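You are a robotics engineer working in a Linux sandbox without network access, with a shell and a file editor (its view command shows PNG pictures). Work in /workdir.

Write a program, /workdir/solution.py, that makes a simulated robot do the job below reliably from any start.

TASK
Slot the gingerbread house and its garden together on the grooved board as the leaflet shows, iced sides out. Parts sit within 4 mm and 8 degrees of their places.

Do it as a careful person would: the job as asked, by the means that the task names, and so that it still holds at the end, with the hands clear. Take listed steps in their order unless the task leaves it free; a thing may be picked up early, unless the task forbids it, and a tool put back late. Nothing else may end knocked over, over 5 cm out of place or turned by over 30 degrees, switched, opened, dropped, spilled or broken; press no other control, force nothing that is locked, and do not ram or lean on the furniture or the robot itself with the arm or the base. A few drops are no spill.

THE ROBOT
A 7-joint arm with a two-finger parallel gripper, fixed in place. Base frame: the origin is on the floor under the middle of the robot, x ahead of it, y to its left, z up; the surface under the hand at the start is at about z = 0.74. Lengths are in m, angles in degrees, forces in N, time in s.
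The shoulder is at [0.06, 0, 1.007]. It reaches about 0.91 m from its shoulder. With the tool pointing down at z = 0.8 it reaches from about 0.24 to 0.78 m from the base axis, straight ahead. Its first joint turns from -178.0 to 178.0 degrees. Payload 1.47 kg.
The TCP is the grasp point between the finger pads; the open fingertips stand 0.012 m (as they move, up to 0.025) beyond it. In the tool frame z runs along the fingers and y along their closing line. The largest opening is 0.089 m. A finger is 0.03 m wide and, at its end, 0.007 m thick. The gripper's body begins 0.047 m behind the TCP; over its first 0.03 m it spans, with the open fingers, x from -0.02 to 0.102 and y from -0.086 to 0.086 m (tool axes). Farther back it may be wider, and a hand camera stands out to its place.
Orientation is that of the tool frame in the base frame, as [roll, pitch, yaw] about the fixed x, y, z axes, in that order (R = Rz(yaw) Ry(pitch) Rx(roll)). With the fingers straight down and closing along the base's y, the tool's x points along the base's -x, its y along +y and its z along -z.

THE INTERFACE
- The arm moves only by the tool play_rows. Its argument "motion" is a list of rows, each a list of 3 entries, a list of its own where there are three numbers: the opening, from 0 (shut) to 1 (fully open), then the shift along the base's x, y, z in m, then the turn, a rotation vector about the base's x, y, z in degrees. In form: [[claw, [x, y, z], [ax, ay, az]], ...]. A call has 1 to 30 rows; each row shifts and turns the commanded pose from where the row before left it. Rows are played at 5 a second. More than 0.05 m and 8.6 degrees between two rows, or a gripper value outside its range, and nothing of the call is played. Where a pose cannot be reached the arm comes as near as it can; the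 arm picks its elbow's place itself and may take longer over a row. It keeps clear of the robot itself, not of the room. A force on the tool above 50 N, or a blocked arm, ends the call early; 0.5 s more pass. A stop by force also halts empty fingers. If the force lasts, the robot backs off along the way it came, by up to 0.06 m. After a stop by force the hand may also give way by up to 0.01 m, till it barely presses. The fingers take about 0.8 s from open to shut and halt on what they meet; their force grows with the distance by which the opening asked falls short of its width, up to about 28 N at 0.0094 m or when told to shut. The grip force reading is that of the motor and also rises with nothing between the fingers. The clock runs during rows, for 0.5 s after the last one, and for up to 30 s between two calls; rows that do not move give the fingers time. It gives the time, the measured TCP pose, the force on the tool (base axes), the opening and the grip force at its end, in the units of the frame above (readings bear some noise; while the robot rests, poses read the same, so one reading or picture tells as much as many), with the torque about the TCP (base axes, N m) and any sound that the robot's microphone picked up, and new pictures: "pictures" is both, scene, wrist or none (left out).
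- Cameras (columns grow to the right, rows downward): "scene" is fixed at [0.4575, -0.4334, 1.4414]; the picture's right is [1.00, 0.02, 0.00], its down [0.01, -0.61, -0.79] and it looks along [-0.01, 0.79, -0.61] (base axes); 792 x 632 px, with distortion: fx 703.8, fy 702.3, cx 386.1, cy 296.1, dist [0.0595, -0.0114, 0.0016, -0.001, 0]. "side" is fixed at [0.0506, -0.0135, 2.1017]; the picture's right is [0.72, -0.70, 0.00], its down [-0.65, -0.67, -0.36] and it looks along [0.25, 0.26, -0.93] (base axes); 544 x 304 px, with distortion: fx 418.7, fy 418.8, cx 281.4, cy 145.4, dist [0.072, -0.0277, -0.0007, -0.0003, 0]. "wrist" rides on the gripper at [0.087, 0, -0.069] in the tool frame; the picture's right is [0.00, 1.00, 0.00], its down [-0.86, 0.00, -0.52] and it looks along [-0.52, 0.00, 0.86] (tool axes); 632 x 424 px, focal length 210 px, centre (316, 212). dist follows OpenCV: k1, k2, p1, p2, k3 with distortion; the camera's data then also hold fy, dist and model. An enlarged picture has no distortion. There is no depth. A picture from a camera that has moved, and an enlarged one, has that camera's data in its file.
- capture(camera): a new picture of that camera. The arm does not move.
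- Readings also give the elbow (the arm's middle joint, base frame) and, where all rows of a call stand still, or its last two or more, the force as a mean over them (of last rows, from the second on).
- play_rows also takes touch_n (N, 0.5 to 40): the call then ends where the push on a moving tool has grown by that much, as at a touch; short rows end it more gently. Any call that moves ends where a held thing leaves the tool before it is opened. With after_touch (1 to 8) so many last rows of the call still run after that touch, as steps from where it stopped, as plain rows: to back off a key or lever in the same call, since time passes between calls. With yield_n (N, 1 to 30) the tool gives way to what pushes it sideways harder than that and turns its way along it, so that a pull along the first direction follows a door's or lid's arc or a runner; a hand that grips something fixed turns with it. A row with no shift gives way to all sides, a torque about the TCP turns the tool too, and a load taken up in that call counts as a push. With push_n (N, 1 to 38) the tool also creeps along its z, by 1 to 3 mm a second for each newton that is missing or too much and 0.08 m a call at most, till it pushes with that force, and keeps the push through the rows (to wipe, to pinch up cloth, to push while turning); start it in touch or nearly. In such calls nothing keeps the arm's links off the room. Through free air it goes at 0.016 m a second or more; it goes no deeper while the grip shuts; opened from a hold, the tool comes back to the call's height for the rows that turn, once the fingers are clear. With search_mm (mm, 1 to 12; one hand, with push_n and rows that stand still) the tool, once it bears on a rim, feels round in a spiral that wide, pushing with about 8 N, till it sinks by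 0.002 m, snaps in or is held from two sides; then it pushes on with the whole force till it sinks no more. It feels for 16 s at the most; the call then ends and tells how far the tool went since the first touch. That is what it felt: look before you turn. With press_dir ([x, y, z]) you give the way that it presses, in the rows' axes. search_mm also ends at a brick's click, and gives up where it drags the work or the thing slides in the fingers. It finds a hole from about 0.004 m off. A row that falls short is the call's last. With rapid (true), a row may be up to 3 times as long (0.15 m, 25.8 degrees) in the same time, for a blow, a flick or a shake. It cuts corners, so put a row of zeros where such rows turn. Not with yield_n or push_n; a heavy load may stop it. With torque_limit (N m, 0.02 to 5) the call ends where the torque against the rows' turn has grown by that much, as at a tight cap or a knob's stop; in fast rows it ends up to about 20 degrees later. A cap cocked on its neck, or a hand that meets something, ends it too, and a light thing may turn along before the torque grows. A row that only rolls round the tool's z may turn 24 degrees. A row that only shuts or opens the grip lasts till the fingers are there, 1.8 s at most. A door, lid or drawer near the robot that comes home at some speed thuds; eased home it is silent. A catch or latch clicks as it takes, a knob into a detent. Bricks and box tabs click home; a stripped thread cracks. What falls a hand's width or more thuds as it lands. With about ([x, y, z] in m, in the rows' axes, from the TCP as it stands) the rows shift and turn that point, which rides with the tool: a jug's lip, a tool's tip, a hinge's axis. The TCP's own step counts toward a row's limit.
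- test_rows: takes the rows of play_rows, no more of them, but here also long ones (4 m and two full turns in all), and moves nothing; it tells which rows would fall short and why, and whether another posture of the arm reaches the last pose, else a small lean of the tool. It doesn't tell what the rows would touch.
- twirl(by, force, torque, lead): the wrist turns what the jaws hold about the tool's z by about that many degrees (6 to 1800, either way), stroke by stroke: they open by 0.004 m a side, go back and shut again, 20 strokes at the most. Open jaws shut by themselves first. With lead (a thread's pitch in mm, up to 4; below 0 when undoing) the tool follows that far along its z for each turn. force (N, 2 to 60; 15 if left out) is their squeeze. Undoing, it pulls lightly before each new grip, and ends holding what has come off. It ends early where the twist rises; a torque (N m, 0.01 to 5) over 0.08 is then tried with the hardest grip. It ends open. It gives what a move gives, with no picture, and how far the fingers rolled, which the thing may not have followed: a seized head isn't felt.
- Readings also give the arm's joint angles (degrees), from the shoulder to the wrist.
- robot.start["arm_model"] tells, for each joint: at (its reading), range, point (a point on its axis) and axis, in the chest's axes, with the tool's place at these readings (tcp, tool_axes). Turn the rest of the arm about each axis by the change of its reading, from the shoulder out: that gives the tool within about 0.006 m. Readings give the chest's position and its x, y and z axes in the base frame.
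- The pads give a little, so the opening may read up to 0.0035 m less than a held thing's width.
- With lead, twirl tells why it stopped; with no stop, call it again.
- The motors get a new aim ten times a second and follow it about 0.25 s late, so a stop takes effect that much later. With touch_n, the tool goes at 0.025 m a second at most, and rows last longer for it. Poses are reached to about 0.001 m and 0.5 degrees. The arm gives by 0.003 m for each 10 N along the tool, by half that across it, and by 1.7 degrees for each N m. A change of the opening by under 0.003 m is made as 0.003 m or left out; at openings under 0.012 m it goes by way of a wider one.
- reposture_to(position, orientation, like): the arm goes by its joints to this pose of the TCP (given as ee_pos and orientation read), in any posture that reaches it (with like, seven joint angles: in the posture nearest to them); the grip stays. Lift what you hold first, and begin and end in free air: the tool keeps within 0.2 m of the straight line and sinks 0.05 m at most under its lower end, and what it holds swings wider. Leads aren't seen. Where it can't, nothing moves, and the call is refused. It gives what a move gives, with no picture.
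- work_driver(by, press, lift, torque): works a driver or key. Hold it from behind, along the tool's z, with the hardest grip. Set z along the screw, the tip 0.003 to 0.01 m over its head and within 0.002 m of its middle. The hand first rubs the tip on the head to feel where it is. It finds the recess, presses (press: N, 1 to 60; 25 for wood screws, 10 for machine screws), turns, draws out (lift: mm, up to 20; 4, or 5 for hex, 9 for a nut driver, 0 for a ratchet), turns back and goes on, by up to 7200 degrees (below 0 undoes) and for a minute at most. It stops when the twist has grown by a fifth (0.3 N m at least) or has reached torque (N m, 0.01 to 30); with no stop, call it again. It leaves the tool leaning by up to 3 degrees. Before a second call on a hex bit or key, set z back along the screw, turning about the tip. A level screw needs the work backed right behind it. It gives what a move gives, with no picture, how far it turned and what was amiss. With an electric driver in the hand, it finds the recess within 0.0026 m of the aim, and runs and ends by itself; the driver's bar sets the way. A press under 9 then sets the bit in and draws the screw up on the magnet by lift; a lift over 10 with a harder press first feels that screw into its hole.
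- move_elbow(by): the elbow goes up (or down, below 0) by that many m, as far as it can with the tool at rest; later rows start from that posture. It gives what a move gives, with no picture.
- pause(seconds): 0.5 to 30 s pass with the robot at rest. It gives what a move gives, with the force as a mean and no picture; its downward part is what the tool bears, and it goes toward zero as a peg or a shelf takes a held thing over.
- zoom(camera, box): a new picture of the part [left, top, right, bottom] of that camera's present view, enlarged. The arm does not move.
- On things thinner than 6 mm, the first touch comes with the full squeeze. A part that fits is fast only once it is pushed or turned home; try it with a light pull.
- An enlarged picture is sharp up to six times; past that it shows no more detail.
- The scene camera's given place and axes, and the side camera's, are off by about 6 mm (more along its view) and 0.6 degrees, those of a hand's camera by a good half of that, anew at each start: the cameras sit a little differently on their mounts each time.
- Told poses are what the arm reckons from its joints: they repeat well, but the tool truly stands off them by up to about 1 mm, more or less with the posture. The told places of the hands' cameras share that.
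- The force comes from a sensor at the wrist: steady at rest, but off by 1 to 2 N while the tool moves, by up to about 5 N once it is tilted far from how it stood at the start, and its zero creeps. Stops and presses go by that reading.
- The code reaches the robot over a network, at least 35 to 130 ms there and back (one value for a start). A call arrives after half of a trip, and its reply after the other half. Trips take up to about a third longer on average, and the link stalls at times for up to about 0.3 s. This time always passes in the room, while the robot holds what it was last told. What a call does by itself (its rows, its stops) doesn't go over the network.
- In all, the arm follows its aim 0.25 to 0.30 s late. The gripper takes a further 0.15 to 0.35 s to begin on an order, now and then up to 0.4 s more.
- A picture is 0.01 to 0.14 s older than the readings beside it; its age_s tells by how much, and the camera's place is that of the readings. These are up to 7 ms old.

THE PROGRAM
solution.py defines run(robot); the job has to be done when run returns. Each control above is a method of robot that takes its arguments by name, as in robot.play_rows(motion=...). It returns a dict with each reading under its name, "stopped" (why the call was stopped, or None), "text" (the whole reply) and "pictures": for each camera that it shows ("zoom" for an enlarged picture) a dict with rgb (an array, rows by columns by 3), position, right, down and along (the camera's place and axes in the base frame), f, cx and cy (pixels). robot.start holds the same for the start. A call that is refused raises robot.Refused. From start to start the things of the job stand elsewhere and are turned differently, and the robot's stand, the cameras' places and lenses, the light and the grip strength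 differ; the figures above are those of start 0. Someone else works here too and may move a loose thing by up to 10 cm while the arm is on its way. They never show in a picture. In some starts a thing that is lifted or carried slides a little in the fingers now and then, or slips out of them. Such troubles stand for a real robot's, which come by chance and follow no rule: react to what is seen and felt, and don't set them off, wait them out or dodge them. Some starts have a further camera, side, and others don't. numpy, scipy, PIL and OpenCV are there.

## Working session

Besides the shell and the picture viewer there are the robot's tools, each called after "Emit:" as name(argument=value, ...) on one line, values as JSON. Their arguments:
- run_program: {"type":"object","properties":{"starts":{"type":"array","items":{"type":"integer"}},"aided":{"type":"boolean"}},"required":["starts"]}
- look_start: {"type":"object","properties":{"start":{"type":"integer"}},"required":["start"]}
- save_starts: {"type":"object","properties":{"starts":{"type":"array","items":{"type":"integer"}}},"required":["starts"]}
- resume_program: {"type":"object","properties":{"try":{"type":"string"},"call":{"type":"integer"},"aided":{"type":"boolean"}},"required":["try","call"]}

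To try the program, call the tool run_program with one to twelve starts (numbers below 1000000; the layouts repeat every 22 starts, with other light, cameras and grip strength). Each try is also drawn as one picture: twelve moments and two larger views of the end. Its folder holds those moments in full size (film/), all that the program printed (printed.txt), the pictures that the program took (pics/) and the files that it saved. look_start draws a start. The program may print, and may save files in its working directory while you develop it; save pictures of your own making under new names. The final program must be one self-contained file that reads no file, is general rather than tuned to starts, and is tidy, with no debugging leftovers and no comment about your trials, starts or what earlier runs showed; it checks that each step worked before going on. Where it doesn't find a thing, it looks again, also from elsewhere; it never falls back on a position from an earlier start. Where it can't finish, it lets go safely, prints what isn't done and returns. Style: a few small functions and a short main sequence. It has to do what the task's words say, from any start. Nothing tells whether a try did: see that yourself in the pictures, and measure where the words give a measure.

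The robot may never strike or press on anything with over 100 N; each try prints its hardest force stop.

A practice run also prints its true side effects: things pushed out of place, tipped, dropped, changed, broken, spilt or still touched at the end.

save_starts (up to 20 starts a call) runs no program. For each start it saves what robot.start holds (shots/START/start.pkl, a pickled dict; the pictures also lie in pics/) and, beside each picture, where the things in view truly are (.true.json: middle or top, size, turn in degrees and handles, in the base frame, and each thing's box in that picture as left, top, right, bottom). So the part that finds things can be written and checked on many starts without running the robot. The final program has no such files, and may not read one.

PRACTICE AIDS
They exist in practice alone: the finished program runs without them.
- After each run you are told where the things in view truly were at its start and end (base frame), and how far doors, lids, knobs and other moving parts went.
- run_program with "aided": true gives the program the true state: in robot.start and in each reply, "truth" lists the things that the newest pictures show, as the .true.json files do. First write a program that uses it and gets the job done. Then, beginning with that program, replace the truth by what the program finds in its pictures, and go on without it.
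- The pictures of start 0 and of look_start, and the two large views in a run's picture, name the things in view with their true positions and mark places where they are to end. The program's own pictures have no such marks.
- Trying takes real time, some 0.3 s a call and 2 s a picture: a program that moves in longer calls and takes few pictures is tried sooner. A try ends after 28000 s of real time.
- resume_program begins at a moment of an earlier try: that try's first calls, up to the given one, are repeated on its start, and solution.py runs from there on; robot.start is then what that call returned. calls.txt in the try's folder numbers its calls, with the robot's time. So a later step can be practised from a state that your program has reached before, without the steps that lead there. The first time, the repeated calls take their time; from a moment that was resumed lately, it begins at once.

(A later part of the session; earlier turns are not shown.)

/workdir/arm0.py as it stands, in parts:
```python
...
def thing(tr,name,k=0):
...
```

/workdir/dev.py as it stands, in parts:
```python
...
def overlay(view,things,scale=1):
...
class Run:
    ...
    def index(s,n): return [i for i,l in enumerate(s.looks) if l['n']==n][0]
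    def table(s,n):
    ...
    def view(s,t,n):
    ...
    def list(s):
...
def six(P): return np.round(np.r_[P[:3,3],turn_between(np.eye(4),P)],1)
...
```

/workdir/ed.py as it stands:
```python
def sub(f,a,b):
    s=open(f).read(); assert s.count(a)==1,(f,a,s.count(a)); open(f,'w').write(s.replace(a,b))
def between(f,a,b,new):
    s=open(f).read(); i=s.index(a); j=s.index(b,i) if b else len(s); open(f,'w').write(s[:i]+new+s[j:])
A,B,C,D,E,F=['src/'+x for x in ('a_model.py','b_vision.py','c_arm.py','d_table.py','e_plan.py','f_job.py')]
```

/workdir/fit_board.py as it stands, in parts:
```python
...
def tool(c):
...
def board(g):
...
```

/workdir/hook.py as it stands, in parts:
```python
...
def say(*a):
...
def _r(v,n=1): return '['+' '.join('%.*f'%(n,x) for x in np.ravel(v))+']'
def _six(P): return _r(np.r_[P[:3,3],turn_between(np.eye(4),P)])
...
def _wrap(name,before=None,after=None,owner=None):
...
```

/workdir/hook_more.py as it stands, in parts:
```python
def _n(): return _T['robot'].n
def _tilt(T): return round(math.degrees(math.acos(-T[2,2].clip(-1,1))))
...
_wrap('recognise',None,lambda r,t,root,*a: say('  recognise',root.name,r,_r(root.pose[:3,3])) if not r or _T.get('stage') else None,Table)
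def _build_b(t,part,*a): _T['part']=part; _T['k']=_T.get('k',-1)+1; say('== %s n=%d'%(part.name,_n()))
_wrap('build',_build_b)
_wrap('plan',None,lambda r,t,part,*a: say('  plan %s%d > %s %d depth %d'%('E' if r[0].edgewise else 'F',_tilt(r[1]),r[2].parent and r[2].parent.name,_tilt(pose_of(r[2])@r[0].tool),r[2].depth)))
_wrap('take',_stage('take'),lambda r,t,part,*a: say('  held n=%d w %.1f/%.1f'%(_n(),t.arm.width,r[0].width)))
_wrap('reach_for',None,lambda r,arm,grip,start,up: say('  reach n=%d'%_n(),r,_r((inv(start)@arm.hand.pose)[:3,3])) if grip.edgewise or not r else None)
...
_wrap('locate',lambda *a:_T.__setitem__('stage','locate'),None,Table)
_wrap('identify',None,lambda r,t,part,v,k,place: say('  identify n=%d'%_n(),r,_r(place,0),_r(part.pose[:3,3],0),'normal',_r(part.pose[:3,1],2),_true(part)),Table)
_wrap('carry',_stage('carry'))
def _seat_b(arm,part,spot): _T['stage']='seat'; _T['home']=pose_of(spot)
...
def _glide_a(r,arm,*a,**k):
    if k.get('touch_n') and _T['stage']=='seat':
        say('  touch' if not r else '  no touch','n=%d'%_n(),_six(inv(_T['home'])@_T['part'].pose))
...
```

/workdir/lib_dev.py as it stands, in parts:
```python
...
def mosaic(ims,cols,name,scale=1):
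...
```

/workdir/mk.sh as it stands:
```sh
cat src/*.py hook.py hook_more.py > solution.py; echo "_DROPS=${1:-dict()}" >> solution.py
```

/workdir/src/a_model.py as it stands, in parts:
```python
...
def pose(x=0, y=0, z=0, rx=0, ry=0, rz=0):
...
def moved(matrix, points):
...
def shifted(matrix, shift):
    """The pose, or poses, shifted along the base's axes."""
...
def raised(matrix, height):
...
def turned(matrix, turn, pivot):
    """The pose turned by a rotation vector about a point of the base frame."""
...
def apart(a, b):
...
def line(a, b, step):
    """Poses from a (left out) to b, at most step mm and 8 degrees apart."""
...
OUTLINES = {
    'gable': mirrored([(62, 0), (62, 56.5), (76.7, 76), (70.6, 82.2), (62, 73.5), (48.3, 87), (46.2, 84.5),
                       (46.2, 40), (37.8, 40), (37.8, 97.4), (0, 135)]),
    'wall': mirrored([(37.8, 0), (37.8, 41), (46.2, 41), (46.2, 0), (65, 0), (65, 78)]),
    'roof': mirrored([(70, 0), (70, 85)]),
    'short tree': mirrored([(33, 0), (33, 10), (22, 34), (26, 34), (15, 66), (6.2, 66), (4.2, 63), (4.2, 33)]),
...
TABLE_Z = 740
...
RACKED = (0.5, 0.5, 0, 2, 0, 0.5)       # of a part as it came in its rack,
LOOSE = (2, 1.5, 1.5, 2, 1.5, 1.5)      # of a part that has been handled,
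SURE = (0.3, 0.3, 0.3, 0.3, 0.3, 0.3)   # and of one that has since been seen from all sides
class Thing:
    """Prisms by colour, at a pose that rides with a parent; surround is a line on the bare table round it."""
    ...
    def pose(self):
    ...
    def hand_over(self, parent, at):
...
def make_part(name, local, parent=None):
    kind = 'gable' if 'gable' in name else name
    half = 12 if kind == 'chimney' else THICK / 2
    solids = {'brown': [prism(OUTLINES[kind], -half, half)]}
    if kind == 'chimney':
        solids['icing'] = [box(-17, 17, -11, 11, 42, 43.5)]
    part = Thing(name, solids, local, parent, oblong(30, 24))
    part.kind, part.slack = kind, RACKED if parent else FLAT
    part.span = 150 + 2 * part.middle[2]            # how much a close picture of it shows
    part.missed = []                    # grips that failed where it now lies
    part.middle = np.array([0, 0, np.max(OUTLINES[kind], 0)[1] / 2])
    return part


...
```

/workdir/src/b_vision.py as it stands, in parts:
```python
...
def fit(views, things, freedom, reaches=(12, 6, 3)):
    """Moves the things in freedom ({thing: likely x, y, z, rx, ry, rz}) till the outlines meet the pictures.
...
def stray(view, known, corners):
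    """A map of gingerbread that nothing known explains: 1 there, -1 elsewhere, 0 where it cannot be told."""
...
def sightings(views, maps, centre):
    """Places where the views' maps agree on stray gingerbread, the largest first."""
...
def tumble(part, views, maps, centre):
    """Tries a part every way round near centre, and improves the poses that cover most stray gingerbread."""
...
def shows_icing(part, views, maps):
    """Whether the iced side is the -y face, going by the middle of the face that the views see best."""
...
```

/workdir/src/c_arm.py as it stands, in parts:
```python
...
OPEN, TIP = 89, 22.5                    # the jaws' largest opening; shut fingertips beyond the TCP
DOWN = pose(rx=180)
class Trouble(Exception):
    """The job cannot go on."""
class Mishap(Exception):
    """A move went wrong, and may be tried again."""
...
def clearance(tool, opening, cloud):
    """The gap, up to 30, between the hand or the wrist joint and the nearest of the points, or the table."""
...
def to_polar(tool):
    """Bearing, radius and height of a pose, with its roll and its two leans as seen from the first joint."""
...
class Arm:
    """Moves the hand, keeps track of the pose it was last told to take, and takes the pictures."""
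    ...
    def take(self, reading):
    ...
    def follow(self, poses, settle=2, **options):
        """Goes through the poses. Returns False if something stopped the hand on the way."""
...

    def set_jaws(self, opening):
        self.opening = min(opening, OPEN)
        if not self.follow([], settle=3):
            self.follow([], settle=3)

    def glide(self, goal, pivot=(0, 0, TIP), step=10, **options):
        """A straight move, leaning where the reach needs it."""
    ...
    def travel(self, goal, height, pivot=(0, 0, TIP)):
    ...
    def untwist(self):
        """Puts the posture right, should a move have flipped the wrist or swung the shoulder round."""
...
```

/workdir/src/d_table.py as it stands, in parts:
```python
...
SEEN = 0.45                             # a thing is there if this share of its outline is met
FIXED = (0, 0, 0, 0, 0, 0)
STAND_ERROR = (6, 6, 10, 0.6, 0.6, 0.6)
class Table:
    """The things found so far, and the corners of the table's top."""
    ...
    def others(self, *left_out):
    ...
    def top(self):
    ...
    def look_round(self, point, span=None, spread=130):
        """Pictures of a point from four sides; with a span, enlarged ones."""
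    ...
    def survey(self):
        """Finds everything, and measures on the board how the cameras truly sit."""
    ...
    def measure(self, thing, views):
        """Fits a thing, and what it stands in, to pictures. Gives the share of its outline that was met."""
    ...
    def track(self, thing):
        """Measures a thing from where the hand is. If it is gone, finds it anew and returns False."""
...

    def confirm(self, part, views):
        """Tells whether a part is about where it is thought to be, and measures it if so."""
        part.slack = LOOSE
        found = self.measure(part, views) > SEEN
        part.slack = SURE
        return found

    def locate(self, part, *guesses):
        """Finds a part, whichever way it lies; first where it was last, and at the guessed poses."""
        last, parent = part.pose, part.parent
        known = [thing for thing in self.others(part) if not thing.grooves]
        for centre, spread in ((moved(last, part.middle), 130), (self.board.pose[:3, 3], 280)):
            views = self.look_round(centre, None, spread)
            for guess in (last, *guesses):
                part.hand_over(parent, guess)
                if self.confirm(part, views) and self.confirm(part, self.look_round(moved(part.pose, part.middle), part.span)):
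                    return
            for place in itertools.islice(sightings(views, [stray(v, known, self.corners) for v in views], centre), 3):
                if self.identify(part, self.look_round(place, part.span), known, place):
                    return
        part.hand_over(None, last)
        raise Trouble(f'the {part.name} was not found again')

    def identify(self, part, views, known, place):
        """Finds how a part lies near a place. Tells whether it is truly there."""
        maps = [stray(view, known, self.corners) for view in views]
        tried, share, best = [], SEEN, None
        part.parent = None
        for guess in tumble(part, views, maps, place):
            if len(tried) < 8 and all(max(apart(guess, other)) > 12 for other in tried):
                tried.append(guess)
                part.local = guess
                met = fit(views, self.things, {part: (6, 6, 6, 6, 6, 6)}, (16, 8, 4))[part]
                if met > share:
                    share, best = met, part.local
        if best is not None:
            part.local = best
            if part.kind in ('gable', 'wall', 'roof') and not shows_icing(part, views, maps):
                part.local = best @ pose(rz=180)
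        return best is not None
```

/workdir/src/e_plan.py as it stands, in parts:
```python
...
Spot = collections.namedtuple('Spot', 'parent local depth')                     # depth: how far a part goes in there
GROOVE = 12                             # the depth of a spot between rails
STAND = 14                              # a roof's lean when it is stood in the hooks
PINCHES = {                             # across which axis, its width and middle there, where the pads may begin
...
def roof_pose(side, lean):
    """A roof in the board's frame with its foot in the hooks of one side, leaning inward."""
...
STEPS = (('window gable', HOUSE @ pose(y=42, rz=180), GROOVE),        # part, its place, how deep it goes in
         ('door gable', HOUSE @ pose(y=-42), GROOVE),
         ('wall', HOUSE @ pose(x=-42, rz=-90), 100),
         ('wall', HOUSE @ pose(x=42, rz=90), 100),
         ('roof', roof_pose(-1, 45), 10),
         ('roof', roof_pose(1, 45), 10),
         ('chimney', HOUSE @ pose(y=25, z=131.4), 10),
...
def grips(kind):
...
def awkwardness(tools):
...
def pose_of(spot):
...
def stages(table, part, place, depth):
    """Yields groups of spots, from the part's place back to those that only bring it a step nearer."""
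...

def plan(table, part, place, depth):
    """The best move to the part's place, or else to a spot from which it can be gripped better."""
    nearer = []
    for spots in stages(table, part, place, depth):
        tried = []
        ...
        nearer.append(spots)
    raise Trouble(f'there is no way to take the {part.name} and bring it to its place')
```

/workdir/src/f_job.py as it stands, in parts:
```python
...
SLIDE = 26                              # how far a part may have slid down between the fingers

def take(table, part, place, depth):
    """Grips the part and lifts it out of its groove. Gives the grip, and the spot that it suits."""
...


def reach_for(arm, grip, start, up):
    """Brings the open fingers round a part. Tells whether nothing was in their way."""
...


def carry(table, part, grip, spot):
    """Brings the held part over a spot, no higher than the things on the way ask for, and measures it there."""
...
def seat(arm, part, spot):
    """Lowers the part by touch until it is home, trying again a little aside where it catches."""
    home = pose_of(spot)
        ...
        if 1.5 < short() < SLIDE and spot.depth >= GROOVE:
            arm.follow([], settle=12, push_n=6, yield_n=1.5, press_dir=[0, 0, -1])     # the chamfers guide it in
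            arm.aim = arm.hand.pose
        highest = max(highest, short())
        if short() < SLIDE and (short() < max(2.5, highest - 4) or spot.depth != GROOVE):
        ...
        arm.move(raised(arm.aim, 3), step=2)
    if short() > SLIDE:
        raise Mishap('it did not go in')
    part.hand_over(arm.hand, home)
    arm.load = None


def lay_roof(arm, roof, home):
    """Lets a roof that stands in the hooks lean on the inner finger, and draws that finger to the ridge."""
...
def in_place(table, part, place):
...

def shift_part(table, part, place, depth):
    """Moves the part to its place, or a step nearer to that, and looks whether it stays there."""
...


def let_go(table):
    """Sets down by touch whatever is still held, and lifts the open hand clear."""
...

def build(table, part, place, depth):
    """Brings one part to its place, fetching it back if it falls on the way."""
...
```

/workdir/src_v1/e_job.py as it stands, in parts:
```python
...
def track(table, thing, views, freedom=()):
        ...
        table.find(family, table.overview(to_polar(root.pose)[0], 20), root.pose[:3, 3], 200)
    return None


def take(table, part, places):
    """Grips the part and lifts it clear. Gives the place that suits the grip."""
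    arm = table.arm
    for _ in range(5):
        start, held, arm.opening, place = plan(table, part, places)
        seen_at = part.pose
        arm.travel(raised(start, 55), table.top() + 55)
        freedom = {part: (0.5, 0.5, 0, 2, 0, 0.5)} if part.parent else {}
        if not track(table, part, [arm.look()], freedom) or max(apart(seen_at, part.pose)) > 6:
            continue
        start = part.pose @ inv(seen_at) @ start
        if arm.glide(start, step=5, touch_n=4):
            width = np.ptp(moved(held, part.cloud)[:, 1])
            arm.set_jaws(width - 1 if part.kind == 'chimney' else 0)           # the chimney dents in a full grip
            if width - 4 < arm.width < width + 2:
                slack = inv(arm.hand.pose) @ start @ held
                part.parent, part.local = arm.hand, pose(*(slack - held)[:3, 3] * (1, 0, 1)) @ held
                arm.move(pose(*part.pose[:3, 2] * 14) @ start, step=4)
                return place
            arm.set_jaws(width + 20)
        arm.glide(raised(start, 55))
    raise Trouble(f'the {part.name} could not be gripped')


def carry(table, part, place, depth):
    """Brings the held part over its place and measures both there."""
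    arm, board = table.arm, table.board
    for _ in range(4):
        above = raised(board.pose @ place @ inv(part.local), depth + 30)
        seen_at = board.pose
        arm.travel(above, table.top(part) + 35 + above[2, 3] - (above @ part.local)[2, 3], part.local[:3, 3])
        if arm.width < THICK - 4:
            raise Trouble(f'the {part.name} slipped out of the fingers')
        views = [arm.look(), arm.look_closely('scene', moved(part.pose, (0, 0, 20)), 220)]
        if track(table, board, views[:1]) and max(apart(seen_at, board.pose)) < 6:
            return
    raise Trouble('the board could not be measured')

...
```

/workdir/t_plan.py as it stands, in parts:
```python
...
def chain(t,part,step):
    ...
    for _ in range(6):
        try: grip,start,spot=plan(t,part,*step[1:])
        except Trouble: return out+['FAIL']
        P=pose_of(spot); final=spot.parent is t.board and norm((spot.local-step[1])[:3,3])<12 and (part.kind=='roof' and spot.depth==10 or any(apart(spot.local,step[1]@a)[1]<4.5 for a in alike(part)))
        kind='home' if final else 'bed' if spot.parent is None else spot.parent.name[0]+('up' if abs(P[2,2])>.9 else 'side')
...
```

Emit:
run_program(starts=[0], aided=true)

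```text
start 0: the program crashed; ended at 35 s after 16 calls; force stops 0; side effects: none; picture: runs/022_start0/film.png
truly, at the start (base frame, m): grooved board middle [0.391, 0.315, 0.749], turned -143.0 degrees; gingerbread fence middle [0.159, 0.476, 0.767], turned -26.0 degrees; gingerbread dog middle [0.185, 0.526, 0.778], turned -26.0 degrees; gingerbread wall middle [0.209, 0.577, 0.787], turned -26.0 degrees; gingerbread roof middle [0.234, 0.628, 0.79], turned -26.0 degrees; gingerbread door gable middle [0.259, 0.678, 0.815], turned -26.0 degrees; gingerbread fence middle [0.578, 0.054, 0.767], turned -45.0 degrees; gingerbread short tree middle [0.616, 0.091, 0.781], turned -45.0 degrees; gingerbread tall tree middle [0.654, 0.128, 0.797], turned -45.0 degrees; gingerbread wall middle [0.692, 0.165, 0.787], turned -45.0 degrees; gingerbread roof middle [0.73, 0.202, 0.79], turned -45.0 degrees; gingerbread window gable middle [0.767, 0.24, 0.815], turned -45.0 degrees; gingerbread chimney middle [0.364, 0.514, 0.762], turned -51.0 degrees; cooling rack middle [0.673, 0.147, 0.75], turned -45.0 degrees
truly, at the end (base frame, m): grooved board middle [0.391, 0.315, 0.749], turned -143.0 degrees; gingerbread fence middle [0.159, 0.476, 0.767], turned -26.0 degrees; gingerbread dog middle [0.185, 0.526, 0.778], turned -26.0 degrees; gingerbread wall middle [0.209, 0.577, 0.787], turned -26.0 degrees; gingerbread roof middle [0.234, 0.628, 0.79], turned -26.0 degrees; gingerbread door gable middle [0.259, 0.678, 0.815], turned -26.0 degrees; gingerbread fence middle [0.578, 0.054, 0.767], turned -45.0 degrees; gingerbread short tree middle [0.616, 0.091, 0.781], turned -45.0 degrees; gingerbread tall tree middle [0.654, 0.128, 0.797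], turned -45.0 degrees; gingerbread wall middle [0.692, 0.165, 0.787], turned -45.0 degrees; gingerbread roof middle [0.73, 0.202, 0.79], turned -45.0 degrees; gingerbread window gable middle [0.767, 0.24, 0.815], turned -45.0 degrees; gingerbread chimney middle [0.364, 0.514, 0.762], turned -51.0 degrees; cooling rack middle [0.209, 0.577, 0.75], turned -26.0 degrees; cooling rack middle [0.673, 0.147, 0.75], turned -45.0 degrees; leaflet middle [0.637, 0.576, 0.873], turned -52.0 degrees
Traceback (most recent call last):
  File "solution.py", line 1349, in run
    try: _run(p)
         ~~~~^^^
  File "solution.py", line 1255, in run
    table.survey()
    ~~~~~~~~~~~~^^
  File "solution.py", line 1308, in g
    r=f(*a,**k)
  File "solution.py", line 806, in survey
    self.find(make_rack(*rack), views, centre, 560)
              ~~~~~~~~~^^^^^^^
  File "solution.py", line 185, in make_rack
    return [rack] + [make_part(name, pose(y=y), rack) for y, name in zip(places, names)]
                     ~~~~~~~~~^^^^^^^^^^^^^^^^^^^^^^^
  File "solution.py", line 157, in make_part
    part.span = 150 + 2 * part.middle[2]            # how much a close picture of it shows
                          ^^^^^^^^^^^
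AttributeError: 'Thing' object has no attribute 'middle'
```

```bash
cd /workdir && python3 - <<'E'
from ed import *
l="    part.middle = np.array([0, 0, np.max(OUTLINES[kind], 0)[1] / 2])\n"
sub(A,l,""); sub(A,"    part.span =",l+"    part.span =")
E
python3 t_survey.py 0 && sh mk.sh '{0:.45,2:.45,4:.4,6:.4,7:.4,8:.4,9:.4,11:.4}'
```

```text
0 boar  0.7  -0.2 wind  0.2  -0.2 door  0.6  -0.4 leaf  3.4  -0.1 chim  1.1   0.1 [1209.  686.] 45.0 2346 7.0s
```

Emit:
run_program(starts=[0], aided=true)

```text
start 0: the program ran to its end; ended at 96 s after 44 calls; force stops 0; side effects: none; picture: runs/023_start0/film.png
truly, at the start (base frame, m): grooved board middle [0.391, 0.315, 0.749], turned -143.0 degrees; gingerbread fence middle [0.159, 0.476, 0.767], turned -26.0 degrees; gingerbread dog middle [0.185, 0.526, 0.778], turned -26.0 degrees; gingerbread wall middle [0.209, 0.577, 0.787], turned -26.0 degrees; gingerbread roof middle [0.234, 0.628, 0.79], turned -26.0 degrees; gingerbread door gable middle [0.259, 0.678, 0.815], turned -26.0 degrees; gingerbread fence middle [0.578, 0.054, 0.767], turned -45.0 degrees; gingerbread short tree middle [0.616, 0.091, 0.781], turned -45.0 degrees; gingerbread tall tree middle [0.654, 0.128, 0.797], turned -45.0 degrees; gingerbread wall middle [0.692, 0.165, 0.787], turned -45.0 degrees; gingerbread roof middle [0.73, 0.202, 0.79], turned -45.0 degrees; gingerbread window gable middle [0.767, 0.24, 0.815], turned -45.0 degrees; gingerbread chimney middle [0.364, 0.514, 0.762], turned -51.0 degrees; cooling rack middle [0.673, 0.147, 0.75], turned -45.0 degrees
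truly, at the end (base frame, m): grooved board middle [0.391, 0.315, 0.749], turned -143.0 degrees; gingerbread fence middle [0.159, 0.476, 0.767], turned -26.0 degrees; gingerbread dog middle [0.185, 0.526, 0.778], turned -26.0 degrees; gingerbread wall middle [0.209, 0.577, 0.787], turned -26.0 degrees; gingerbread roof middle [0.234, 0.628, 0.79], turned -26.0 degrees; gingerbread door gable middle [0.259, 0.678, 0.815], turned -26.0 degrees; gingerbread fence middle [0.578, 0.054, 0.767], turned -45.0 degrees; gingerbread short tree middle [0.616, 0.091, 0.781], turned -45.0 degrees; gingerbread tall tree middle [0.654, 0.128, 0.797], turned -45.0 degrees; gingerbread wall middle [0.706, 0.16, 0.787], turned -45.0 degrees; gingerbread roof middle [0.735, 0.206, 0.79], turned -45.0 degrees; gingerbread window gable middle [0.603, 0.257, 0.747], turned -6.0 degrees; gingerbread chimney middle [0.364, 0.514, 0.762], turned -51.0 degrees; cooling rack middle [0.673, 0.147, 0.75], turned -45.0 degrees
Looking for the window gable: let fall.
Stopped: there is no way to take the window gable and bring it to its place. Not in place: window gable, door gable, wall, wall, roof, roof, chimney, short tree, tall tree, fence, fence, dog.
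```

```bash
cd /workdir && cat runs/023_start0/dev.log; cat > t_v.py <<'E'
from dev import *
r=Run(sys.argv[1]); ns=list(map(int,sys.argv[2:])); ims=[]
for n in ns:
    t,part=r.table(n); ims.append(overlay(r.view(t,n),t.things))
mosaic(ims,2,'v')
E
cp t_v.py ov.py; python3 -c "
from dev import *
print(Run('023_start0').list()[-12:])"; python3 ov.py 023_start0 31 33 41 43
```

```text
survey n=16 board [390.6 315.7 750.0 -0.0 -0.0 -143.2]
== window gable n=16
  plan F30 > board 30 depth 12
  measure n=20 window gable 0.83 true-est [0.3 -0.2 -0.5] yaw 0 tilt 0
  held n=23 w 6.1/7.0
  LET FALL at [571 271 966]
  measure n=35 window gable 0.07 true-est [41.8 -18.6 -184.0] yaw -13 tilt 94
  measure n=35 window gable 0.03 true-est [89.9 -107.3 -70.5] yaw -43 tilt 94
  identify n=43 True [598 277 746] [610 324 750] normal [0.04 -0.06 1.00] true-est [0.4 0.4 0.0] yaw -0 tilt 94
  in place False [89.6 -106.9 -70.9 89.5 -32.7 -34.9] t None
[(12, 'w', None, None), (14, 'w', None, None), (16, 'w', None, None), (20, 'w', 'take', 'window gable'), (29, 'w', 'locate', 'window gable'), (31, 'w', 'locate', 'window gable'), (33, 'w', 'locate', 'window gable'), (35, 'w', 'locate', 'window gable'), (37, 'w', 'locate', 'window gable'), (39, 'w', 'locate', 'window gable'), (41, 'w', 'locate', 'window gable'), (43, 'w', 'locate', 'window gable')]
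```

View /workdir/pics/v.png

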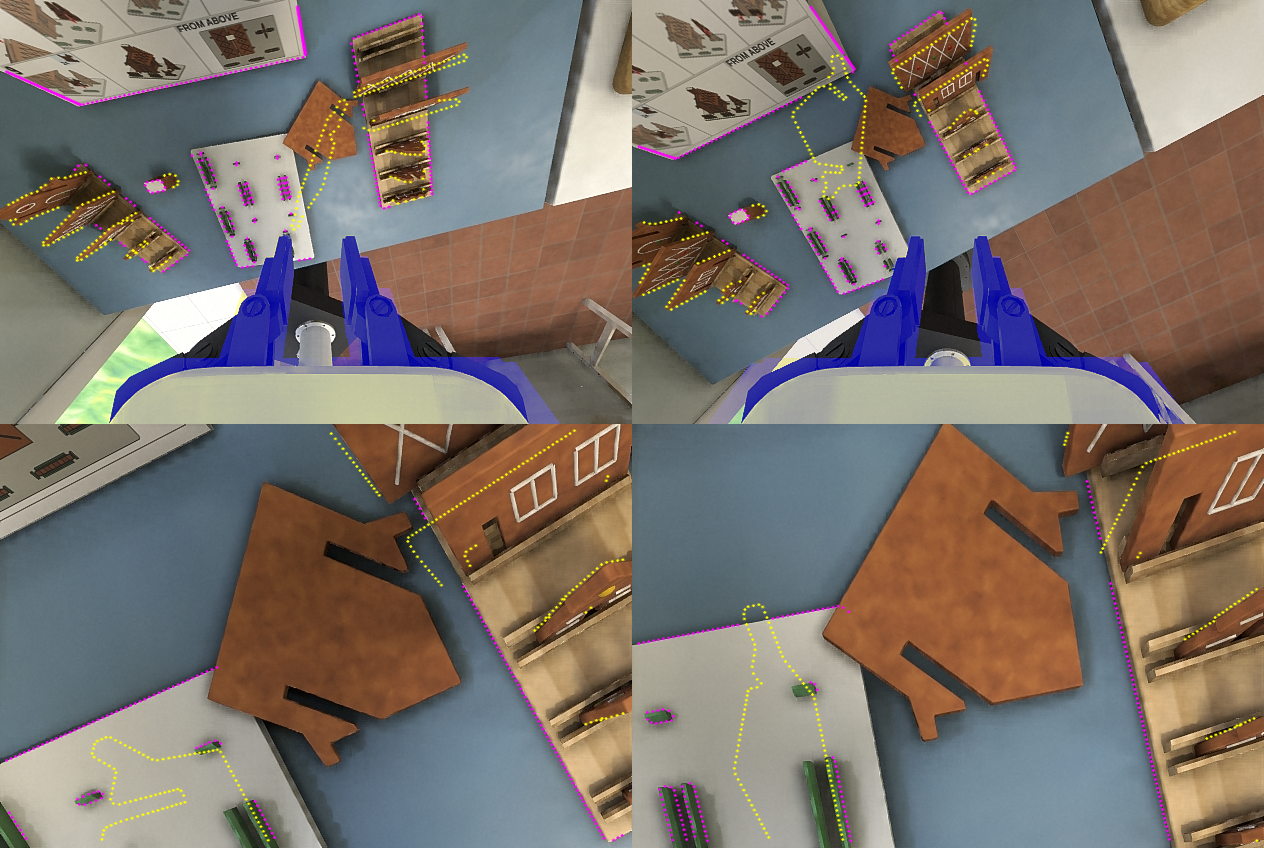

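```bash
cd /workdir && cat src/a_model.py src/b_vision.py src/c_arm.py > solution.py && cat >> solution.py <<'E'
def run(robot):
    arm=Arm.__new__(Arm); arm.robot=robot; arm.load=None; arm.hand=Thing('hand',{},np.eye(4))
    Z=[0.35,[0,0,0],[0,0,0]]
    def show(tag):
        r=robot.play_rows(motion=[[round(arm.opening/89,2),[0,0,0],[0,0,0]]],pictures='scene'); arm.take(r)
        t=[x for x in r['truth'] if 'window' in x['name']]
        print(tag,r['time_s'],r['ee_pos'],r['orientation'],r['wrist_force'],t and (t[0]['centre'],t[0]['yaw'],t[0]['tilt']))
    arm.opening=30; show('a'); arm.aim=arm.hand.pose
    T=pose(604,268,800,rz=45)@DOWN
    arm.travel(T,950); arm.glide(raised(T,-45),step=2,touch_n=3,settle=0); show('touch')
    g=shifted(arm.aim,(-70,-75,0))
    print(arm.follow(line(arm.aim,g,4),push_n=4,press_dir=[0,0,-1])); arm.aim=arm.hand.pose; show('dragged')
    g=turned(arm.aim,(0,0,30),arm.aim[:3,3])
    print(arm.follow(line(arm.aim,g,3),push_n=4,press_dir=[0,0,-1])); arm.aim=arm.hand.pose; show('turned')
    arm.glide(raised(arm.aim,60)); show('end')
E
```

```text
(no output)
```

Emit:
resume_program(try="023_start0", call=43, aided=true)

```text
start 0: the program ran to its end; ended at 111 s after 10 calls; force stops 0; side effects: none; picture: runs/024_start0/film.png
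truly, at the start (base frame, m): grooved board middle [0.391, 0.315, 0.749], turned -143.0 degrees; gingerbread fence middle [0.159, 0.476, 0.767], turned -26.0 degrees; gingerbread dog middle [0.185, 0.526, 0.778], turned -26.0 degrees; gingerbread wall middle [0.209, 0.577, 0.787], turned -26.0 degrees; gingerbread roof middle [0.234, 0.628, 0.79], turned -26.0 degrees; gingerbread door gable middle [0.259, 0.678, 0.815], turned -26.0 degrees; gingerbread fence middle [0.578, 0.054, 0.767], turned -45.0 degrees; gingerbread short tree middle [0.616, 0.091, 0.781], turned -45.0 degrees; gingerbread tall tree middle [0.654, 0.128, 0.797], turned -45.0 degrees; gingerbread wall middle [0.692, 0.165, 0.787], turned -45.0 degrees; gingerbread roof middle [0.73, 0.202, 0.79], turned -45.0 degrees; gingerbread window gable middle [0.767, 0.24, 0.815], turned -45.0 degrees; gingerbread chimney middle [0.364, 0.514, 0.762], turned -51.0 degrees; cooling rack middle [0.673, 0.147, 0.75], turned -45.0 degrees
truly, at the end (base frame, m): grooved board middle [0.391, 0.315, 0.749], turned -143.0 degrees; gingerbread fence middle [0.159, 0.476, 0.767], turned -26.0 degrees; gingerbread dog middle [0.185, 0.526, 0.778], turned -26.0 degrees; gingerbread wall middle [0.209, 0.577, 0.787], turned -26.0 degrees; gingerbread roof middle [0.234, 0.628, 0.79], turned -26.0 degrees; gingerbread door gable middle [0.259, 0.678, 0.815], turned -26.0 degrees; gingerbread fence middle [0.578, 0.054, 0.767], turned -45.0 degrees; gingerbread short tree middle [0.616, 0.091, 0.781], turned -45.0 degrees; gingerbread tall tree middle [0.654, 0.128, 0.797], turned -45.0 degrees; gingerbread wall middle [0.706, 0.16, 0.787], turned -45.0 degrees; gingerbread roof middle [0.735, 0.207, 0.79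], turned -45.0 degrees; gingerbread window gable middle [0.545, 0.191, 0.743], turned -2.0 degrees; gingerbread chimney middle [0.364, 0.514, 0.762], turned -51.0 degrees; cooling rack middle [0.673, 0.147, 0.75], turned -45.0 degrees; leaflet middle [0.637, 0.576, 0.873], turned -52.0 degrees
a 89.6 [0.4193, 0.185, 0.9746] [179.9, -20.6, 27.3] [-0.1, -0.2, 0.2] ([0.603, 0.257, 0.747], -6.0, 94)
touch 97.7 [0.6046, 0.2679, 0.7775] [180.0, -0.3, 45.0] [-0.5, -0.7, 0.8] ([0.603, 0.257, 0.747], -6.0, 93)
True
dragged 104.6 [0.5345, 0.1928, 0.7711] [180.0, -0.3, 45.0] [-0.5, -0.3, 1.8] ([0.545, 0.192, 0.743], -2.0, 90)
True
turned 108.4 [0.5342, 0.1928, 0.7709] [-180.0, -0.1, 74.9] [-0.8, -0.5, 4.0] ([0.545, 0.191, 0.743], -2.0, 90)
end 111.4 [0.5339, 0.193, 0.8295] [180.0, -0.1, 74.8] [-0.4, -0.5, 0.1] ([0.545, 0.191, 0.743], -2.0, 90)
```

```bash
cd /workdir && python3 - <<'E'
from ed import *
sub(A,'''LOOSE = (2, 1.5, 1.5, 2, 1.5, 1.5)      # of a part that has been handled,''','''LOOSE = (5, 1.5, 1.5, 3, 2, 1.5)        # of a part that has been handled,''')
between(D,"    def confirm(",None,'''    def confirm(self, part, views):
        """Tells whether a part is about where it is thought to be, and measures it if so."""
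        part.slack = LOOSE
        found = self.measure(part, views) > CLEAR
        part.slack = SURE
        return found

    def best_fit(self, part, views, guesses):
        """The share of its outline that is met, and the pose, where a part fits best near one of the guesses."""
        before, fits = part.pose, []
        for guess in guesses:
            part.hand_over(part.parent, guess)
            fits.append((fit(views, self.things, {part: (6, 4, 4, 5, 5, 5)}, (16, 8, 4))[part], part.pose))
        part.hand_over(part.parent, before)
        return max(fits, key=lambda tried: tried[0])

    def locate(self, part, *guesses):
        """Finds a part, whichever way it lies, trying first where it was and the guessed poses. Gives the wide views."""
        guesses = [part.pose, *guesses]
        known = [thing for thing in self.others(part) if not thing.grooves]
        for centre, spread in ((moved(part.pose, part.middle), 130), (self.board.pose[:3, 3], 280)):
            views = self.look_round(centre, None, spread)
            share, guess = self.best_fit(part, views, guesses)
            places = sightings(views, [stray(view, known, self.corners) for view in views], centre)
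            for place in [moved(guess, part.middle)] * int(share > SEEN) + list(itertools.islice(places, 3)):
                if self.identify(part, self.look_round(place, part.span), known, place, guesses):
                    return views
        raise Trouble(f'the {part.name} was not found again')

    def identify(self, part, views, known, place, guesses):
        """Finds how a part lies near a place. Tells whether it is truly there."""
        maps = [stray(view, known, self.corners) for view in views]
        guesses = [guess for guess in guesses if norm(moved(guess, part.middle) - place) < 60]
        tumbled = []
        for guess in tumble(part, views, maps, place):
            if len(tumbled) < 8 and all(max(apart(guess, other)) > 12 for other in tumbled):
                tumbled.append(guess)
        slid = [guess @ pose(x) for guess in guesses for x in (0, -12, 12)]
        share, found = self.best_fit(part, views, slid + tumbled)
        if share < SEEN:
            return False
        part.hand_over(None, found)
        part.slack = SURE
        alike = [guess for guess in guesses if abs(guess[:3, 1] @ found[:3, 1]) > 0.95]
        if part.kind in ('gable', 'wall', 'roof'):
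            right = alike[0][:3, 1] @ found[:3, 1] > 0 if alike else shows_icing(part, views, maps)
            part.local = found @ pose(rz=0 if right else 180)
        return True

    def review(self, parts, views):
        """Finds anew those of the parts that the views show to have been pushed or knocked away."""
        for part in parts:
            share = fit(views, self.things, {part: (0.1,) * 6}, (4,))[part]
            better, guess = self.best_fit(part, views, [part.pose @ pose(x) for x in (0, -20, 20)])
            if share < 0.3 or better > max(SEEN, 1.15 * share) and max(apart(guess, part.pose)) > 3:
                self.locate(part, guess)


''')
sub(D,"FIXED = (0","CLEAR = 0.6                             # and surely so, if this share is\nFIXED = (0")
sub(E,'''def plan(table, part, place, depth):
    """The best move to the part's place, or else to a spot from which it can be gripped better."""
    nearer = []
    for spots in stages(table, part, place, depth):''','''def intruders(part, at, cloud):
    """How many of the points lie well within a part at a pose."""
    points = moved(inv(at), cloud)
    points = points[(np.abs(points - part.middle) < (80, part.cloud[:, 1].max() - 1, 70)).all(1)]
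    return sum(cv2.pointPolygonTest(np.float32(OUTLINES[part.kind]), point, True) > 2 for point in points[:, ::2].tolist())


def is_free(table, part, way):
    """Whether a part can pass through these poses without running into anything."""
    cloud = table.cloud(part.pose, part)
    return max(intruders(part, at, cloud) for at in way) <= intruders(part, part.pose, cloud) + 1


def plan(table, part, place, depth):
    """The best move to the part's place, or else to a spot from which it can be gripped better; None if it has none."""
    if not is_free(table, part, line(part.pose, raised(part.pose, 150), 4)):
        return None
    nearer = []
    for spots in stages(table, part, place, depth):''')
between(E,"    raise Trouble(f'there is no way",None,'''    return None


def has_room(table, part, at):
    """Whether a part that lies at a pose can be gripped from above with room to spare."""
    cloud = table.cloud(at, part)
    downward = sorted((grip for grip in grips(part.kind) if at[2, :3] @ grip.tool[:3, 2] < -0.98), key=lambda g: g.cost)
    return any(awkwardness(at @ grip.tool) < 4 and clearance(raised(at @ grip.tool, 5), grip.opening + 16, cloud) > 5
               for grip in downward[:20])


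def flattened(part, at):
    """The pose that a part takes when it comes to lie flat on the table."""
    upward = max((*at[:3, :3].T, *-at[:3, :3].T) if part.kind == 'chimney' else (at[:3, 1], -at[:3, 1]), key=lambda v: v[2])
    turn = Rotation.align_vectors([(0, 0, 1)], [upward])[0].as_rotvec(degrees=True)
    at = turned(at, turn, moved(at, part.middle))
    return raised(at, TABLE_Z - moved(at, part.cloud)[:, 2].min())


def drags(table, part):
    """Yields the poses, nearest first, to which a lying part can be slid so that it has room."""
    things = cKDTree(table.cloud(part.pose, part, radius=500)[:, :2])
    for distance, heading in itertools.product(range(30, 250, 20), range(0, 360, 15)):
        end = shifted(part.pose, pose(rz=heading)[:3, 0] * distance)
        if things.query(moved(end, part.cloud[::3])[:, :2])[0].min() > 6:
            end = flattened(part, end)
        if (cv2.pointPolygonTest(table.corners, moved(end, part.middle)[:2].tolist(), True) > 80
                and has_room(table, part, end) and is_free(table, part, line(part.pose, end, 4))):
            yield end


def plan_drag(table, part):
    """Where shut fingertips can press on a lying part to slide it out into the open, and the pose it will then have."""
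    face = part.middle + (0, math.copysign(part.cloud[:, 1].max(), part.pose[2, 1]), 0)
    axes = np.array([pose(rz=bearing) @ pose(ry=tilt) @ pose(rz=roll - bearing) @ DOWN @ pose(z=-TIP)
                     for tilt in (0, 20, 40) for bearing in range(0, 360, 45 if tilt else 360) for roll in range(0, 360, 30)])
    cloud = table.cloud(part.pose, part, radius=500)
    for end in itertools.islice(drags(table, part), 10):
        first, last = (shifted(axes, moved(at, face) + (0, 0, 8)) for at in (part.pose, end))
        costs = awkwardness(first) + awkwardness(last)
        for i in np.argsort(costs)[:np.isfinite(costs).sum()]:
            way = [raised(first[i], 40), first[i], *line(first[i], last[i], 25)]
            if all(clearance(tool, 10, cloud) > 5 for tool in way):
                return first[i], end
    raise Trouble(f'there is no way to get at the {part.name}')


''')
between(F,"def take(","def reach_for",'''def approach(table, part, place, depth):
    """Brings the open hand over a part. Gives the grip, the tool's pose for it and the spot that it suits, or None."""
    arm = table.arm
    for _ in range(4):
        arm.untwist()
        move = plan(table, part, place, depth)
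        if move is None:
            return None
        grip, start, spot = move
        seen_at, arm.opening = part.pose, min(grip.opening, OPEN)
        arm.travel(shifted(start, 55 * upward(start)), table.top() + 55)
        if table.track(part) and max(apart(seen_at, part.pose)) < 6:
            return grip, part.pose @ inv(seen_at) @ start, spot
    raise Mishap('it could not be measured')


def upward(tool):
    """The direction that is most nearly up and square to the fingers' closing line."""
    up = np.cross(tool[:3, 1], np.cross((0, 0, 1), tool[:3, 1]))
    return up / norm(up)


def take(arm, part, grip, start):
    """Grips the part and lifts it out of its groove."""
    up = upward(start)
    if reach_for(arm, grip, start, up):
        arm.set_jaws(grip.width - 1 if part.kind == 'chimney' else 0)           # the chimney dents in a full grip
        if grip.width - 4 < arm.width < grip.width + 2:
            slack = inv(arm.hand.pose) @ start
            part.parent, part.local = arm.hand, shifted(inv(grip.tool), slack[:3, 3] * (1, 0, 1))
            part.missed, arm.load = [], arm.width
            return arm.move(shifted(arm.aim, 14 * up), step=4)
        arm.set_jaws(grip.opening)
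    part.missed.append(grip)
    arm.glide(shifted(start, 55 * up))
    raise Mishap('it could not be gripped')


''')
sub(F,'''    if short() > SLIDE:
        raise Mishap('it did not go in')
    part.hand_over(arm.hand, home)
    arm.load = None
''','''    return short() < SLIDE
''')
sub(F,'''"""Lowers the part by touch until it is home, trying again a little aside where it catches."""''','''"""Lowers the part by touch, trying again a little aside where it catches. Tells whether it went in."""''')
between(F,"def shift_part(","def let_go",'''def drag(table, part):
    """Slides a part that lies where it cannot be gripped out into the open, under the fingertips."""
    arm = table.arm
    if moved(part.pose, part.middle)[2] > TABLE_Z + 50:
        raise Trouble(f'there is no way to take the {part.name}')
    start, end = plan_drag(table, part)
    arm.opening = 10
    arm.travel(raised(start, 30), table.top() + 55)
    if not arm.glide(raised(start, -18), step=2, touch_n=3, settle=0):
        way = line(arm.aim, shifted(arm.aim, (moved(end, part.middle) - moved(part.pose, part.middle)) * (1.1, 1.1, 0)), 3)
        arm.press(way, 4)
        part.hand_over(None, end)
    arm.glide(raised(arm.aim, 55))
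    part.missed = []
    table.locate(part)


def shift_part(table, part, place, depth):
    """Moves the part to its place, or a step nearer to that, and looks whether it stays there."""
    arm = table.arm
    move = approach(table, part, place, depth)
    if move is None:
        return drag(table, part)
    grip, start, spot = move
    origin = Spot(part.parent, part.local, max(GROOVE, depth * (part.parent is table.board)))
    take(arm, part, grip, start)
    for spot in spot, origin:                   # a part that does not go in is put back
        carry(table, part, grip, spot)
        if seat(arm, part, spot):
            break
    rest, arm.load = pose_of(spot), None
    part.hand_over(arm.hand, rest)
    if part.kind == 'roof' and spot.depth == HOOKED:
        rest = table.board.pose @ place
        lay_roof(arm, part, rest)
    else:
        arm.set_jaws(min(grip.opening, grip.width + 12))
    part.hand_over(spot.parent, rest)
    arm.glide(raised(arm.aim, 55), step=5)
    if not table.confirm(part, table.look_round(moved(rest, part.middle), part.span, 110)):
        recover(table, part, place)


def recover(table, part, place):
    """Finds a part that has gone astray, and the parts that it has knocked on its way."""
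    path = [moved(part.pose, part.middle)]
    views = table.locate(part, table.board.pose @ place)
    path.append(moved(part.pose, part.middle))
    near = [thing for thing in table.others(part)
            if thing.surround is not None and 'brown' in thing.solids and norm((path - thing.pose[:3, 3])[:, :2], axis=1).min() < 200]
    table.review(near, views)


''')
sub(F,"thing.surround is not None and 'brown'","'brown'")
between(F,"def build(",None,'''def build(table, jobs):
    """Works on the first part that is not at its place, until a last look shows them all there."""
    tries = collections.Counter()
    while True:
        todo = [job for job in jobs if not in_place(table, *job[:2])]
        if not todo:
            table.review([part for part, _, _ in jobs], table.look_round(table.board.pose[:3, 3], None, 160))
            if all(in_place(table, *job[:2]) for job in jobs):
                return
            continue
        part, place, depth = todo[0]
        tries[part] += 1
        if tries[part] > 14:
            raise Trouble(f'the {part.name} would not stay at its place')
        try:
            shift_part(table, part, place, depth)
        except Mishap as mishap:
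            print(f'Looking for the {part.name}: {mishap}.')
            let_go(table)
            recover(table, part, place)
        if in_place(table, part, place):
            part.hand_over(table.board, table.board.pose @ place)


def allot(table):
    """Gives each step its part, the nearer of two that are alike first."""
    spare = sorted(table.things, key=lambda thing: to_polar(thing.pose)[1])
    return [(spare.pop([thing.name for thing in spare].index(name)), place, depth) for name, place, depth in STEPS]


def run(robot):
    table, jobs = Table(Arm(robot)), []
    try:
        table.survey()
        jobs = allot(table)
        build(table, jobs)
    except (Trouble, Mishap, robot.Refused) as trouble:
        left = [part.name for part, place, _ in jobs if not in_place(table, part, place)] if jobs else ['all parts']
        print(f'Stopped: {trouble}. Not in place: {", ".join(left)}.')
        let_go(table)
''')
sub(F,'''            arm.follow([], settle=12, push_n=6, yield_n=1.5, press_dir=[0, 0, -1])     # the chamfers guide it in
            arm.aim = arm.hand.pose
''','''            arm.press([arm.aim] * 12, 6, yield_n=1.5)                           # the chamfers guide it in
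''')
sub(C,'''    def set_jaws(''','''    def press(self, poses, force, **options):
        """Goes through the poses, at whatever height keeps up a downward force."""
        self.follow(poses, settle=0, push_n=force, press_dir=[0, 0, -1], **options)
        self.aim = self.hand.pose

    def set_jaws(''')
sub(E,"STAND = 14 ","HOOKED = 10                             # and of one in the gables' hooks\nSTAND = 14 ")
sub(E,"roof_pose(-1, 45), 10)","roof_pose(-1, 45), HOOKED)"); sub(E,"roof_pose(1, 45), 10)","roof_pose(1, 45), HOOKED)")
s=open('hook_more.py').read()
s=s.replace("""def _build_b(t,part,*a): _T['part']=part; _T['k']=_T.get('k',-1)+1; say('== %s n=%d'%(part.name,_n()))
_wrap('build',_build_b)""","""def _build_b(t,part,place,depth):
    _T['stage']='take'
    if _T.get('part') is not part: _T['part']=part; _T['k']=[s[1] is place for s in STEPS].index(True); say('== %s n=%d'%(part.name,_n()))
def _placed_a(r,t,part,place,*a): say('  in place',in_place(t,part,place),_six(inv(t.board.pose@place@pose(*part.middle))@part.pose@pose(*part.middle)))
_wrap('shift_part',_build_b,_placed_a)
_wrap('plan_drag',None,lambda r,t,part: say('  drag tilt',_tilt(r[0]),_r((r[1]-part.pose)[:3,3],0)))
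_wrap('review',lambda t,parts,v:(say('  review n=%d'%_n(),len(parts)),_T.__setitem__('stage','review')),None,Table)""")
s=s.replace("lambda r,t,part,*a: say('  plan %s","lambda r,t,part,*a: say('  no plan') if r is None else say('  plan %s")
s=s.replace("lambda r,t,part,*a: say('  held n=%d w %.1f/%.1f'%(_n(),t.arm.width,r[0].width))","lambda r,arm,part,grip,*a: say('  held n=%d w %.1f/%.1f'%(_n(),arm.width,grip.width))")
s=s.replace("lambda r,t,part,v,k,place: say('  identify n=%d'%_n(),r,","lambda r,t,part,v,k,place,g: say('  identify n=%d'%_n(),part.name,r,'%.2f'%_T['share'],")
s=s.replace("_wrap('carry',","_wrap('best_fit',None,lambda r,*a:_T.__setitem__('share',r[0]),Table)\n_wrap('carry',")
s=s.replace("if k.get('touch_n') and _T['stage']=='seat':","if k.get('touch_n') and _T.get('stage')=='seat':")
import re
s=re.sub(r"_wrap\('in_place'.*\n","_wrap('press',None,lambda r,arm,*a,**k: say('  pressed',_six(inv(_T['home'])@_T['part'].pose)) if _T['stage']=='seat' else None,Arm)\n",s)
open('hook_more.py','w').write(s)
s=open('t_plan.py').read()
s=s.replace("""        try: grip,start,spot=plan(t,part,*step[1:])
        except Trouble: return out+['FAIL']
""","""        m=plan(t,part,*step[1:])
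        if m is None:
            try: st,end=plan_drag(t,part)
            except Trouble: return out+['FAIL']
            out.append('drag%d/%d'%(tilt(st),norm((end-part.pose)[:2,3]))); part.hand_over(None,end); continue
        grip,start,spot=m
""")
open('t_plan.py','w').write(s)
E
cat > t_v.py <<'E'
from t_plan import *
r=Run('023_start0'); t,part=r.table(43); t.arm.can_go=lambda *a:True
views=[r.view(t,n) for n in (37,39,41,43)]; wide=[r.view(t,n) for n in (29,31,33,35)]
known=[x for x in t.others(part) if not x.grooves]; t0=time.time()
print(t.identify(part,views,known,np.array([598,277,746]),[part.pose]),six(part.pose),time.time()-t0)
t.locate=lambda p,g:(print('  locate',p.name,six(inv(p.pose)@g)),p.hand_over(p.parent,g))
t.review([x for x in t.others(part) if 'brown' in x.solids],wide); print(time.time()-t0)
print(chain(t,part,STEPS[0]),time.time()-t0)
E
python3 t_v.py
```

```text
True [609.7 324.1 750.4  93.3  -2.7  -6.8] 2.919416666030884
  locate wall [12.5 -1.1  1.1 -9.8  1.9  0.4]
  locate roof [ 0.3 -0.8  0.6 -9.4  1.3  0.7]
8.762832164764404
['FAIL'] 16.988418102264404
```

```bash
cd /workdir && cat > t_v.py <<'E'
from t_plan import *
r=Run('023_start0'); t,part=r.table(43); t.arm.can_go=lambda *a:True
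part.hand_over(None,pose(609.7,324.1,750.4)@turned(np.eye(4),(93.3,-2.7,-6.8),np.zeros(3)))
things = cKDTree(t.cloud(part.pose, part, radius=500)[:, :2])
print(moved(part.pose,part.middle),t.corners)
for distance in (50,90,130,170):
  row=''
  for heading in range(0,360,15):
    end = shifted(part.pose, pose(rz=heading)[:3, 0] * distance); f=things.query(moved(end, part.cloud[::3])[:, :2])[0].min() > 6
    if f: end = flattened(part, end)
    row+=' '+'-f'[int(f)]+'-t'[cv2.pointPolygonTest(t.corners, moved(end, part.middle)[:2].tolist(), True) > 80]+'-r'[has_room(t, part, end)]+'-p'[int(is_free(t, part, line(part.pose, end, 4)))]
  print(distance,row)
end=shifted(part.pose,(-70,-75,0)); print([intruders(part,a,t.cloud(part.pose,part)) for a in line(part.pose,end,4)])
im=np.zeros((500,500,3),np.uint8); P=lambda p:(int((p[0]-100)/1.6),int((700-p[1])/1.6))
for x in t.things:
    for p in moved(x.pose,x.cloud): cv2.circle(im,P(p),0,(255,120,60) if x is part else (220,200,160))
cv2.polylines(im,[np.array([P(p) for p in t.corners])],True,(0,0,255)); mosaic([im],1,'v')
E
python3 t_v.py
```

```text
[602.56100841 257.08872928 746.55625233] [[-159.37682  605.7138 ]
 [ 695.62317 -249.28618]
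 [1180.6232   235.7138 ]
 [ 325.62317 1090.7137 ]]
50  -t-- -t-p -t-p -t-- -t-- -t-- -t-- -t-- -tr- -tr- -tr- -tr- -t-- -tr- -tr- -t-p -t-p -t-p -t-- -t-- -t-- -t-- -t-- -t--
90  -t-- -t-- -t-p -t-- -tr- -tr- -tr- -t-- -t-- -t-- -t-- -tr- -tr- -tr- -tr- -t-p -t-p -t-- -t-- -t-- -t-- -t-- -t-- -t--
130  -t-- -t-- -t-- -t-- -tr- -tr- -tr- -t-- -tr- -t-- -tr- -t-- -t-- -tr- -tr- -t-p -t-- -t-- -t-- -t-- -t-- -t-- -t-- -t--
170  -t-- -t-- -t-- -t-- -t-- -t-- -tr- -tr- -tr- -t-- -t-- -t-- -t-- -tr- -tr- ft-- -t-- -t-- -t-- -t-- -t-- -t-- -t-- -t--
[3, 3, 3, 2, 3, 2, 1, 0, 0, 0, 0, 0, 0, 0, 0, 0, 0, 0, 0, 0, 0, 0, 0, 0, 0, 0]
```

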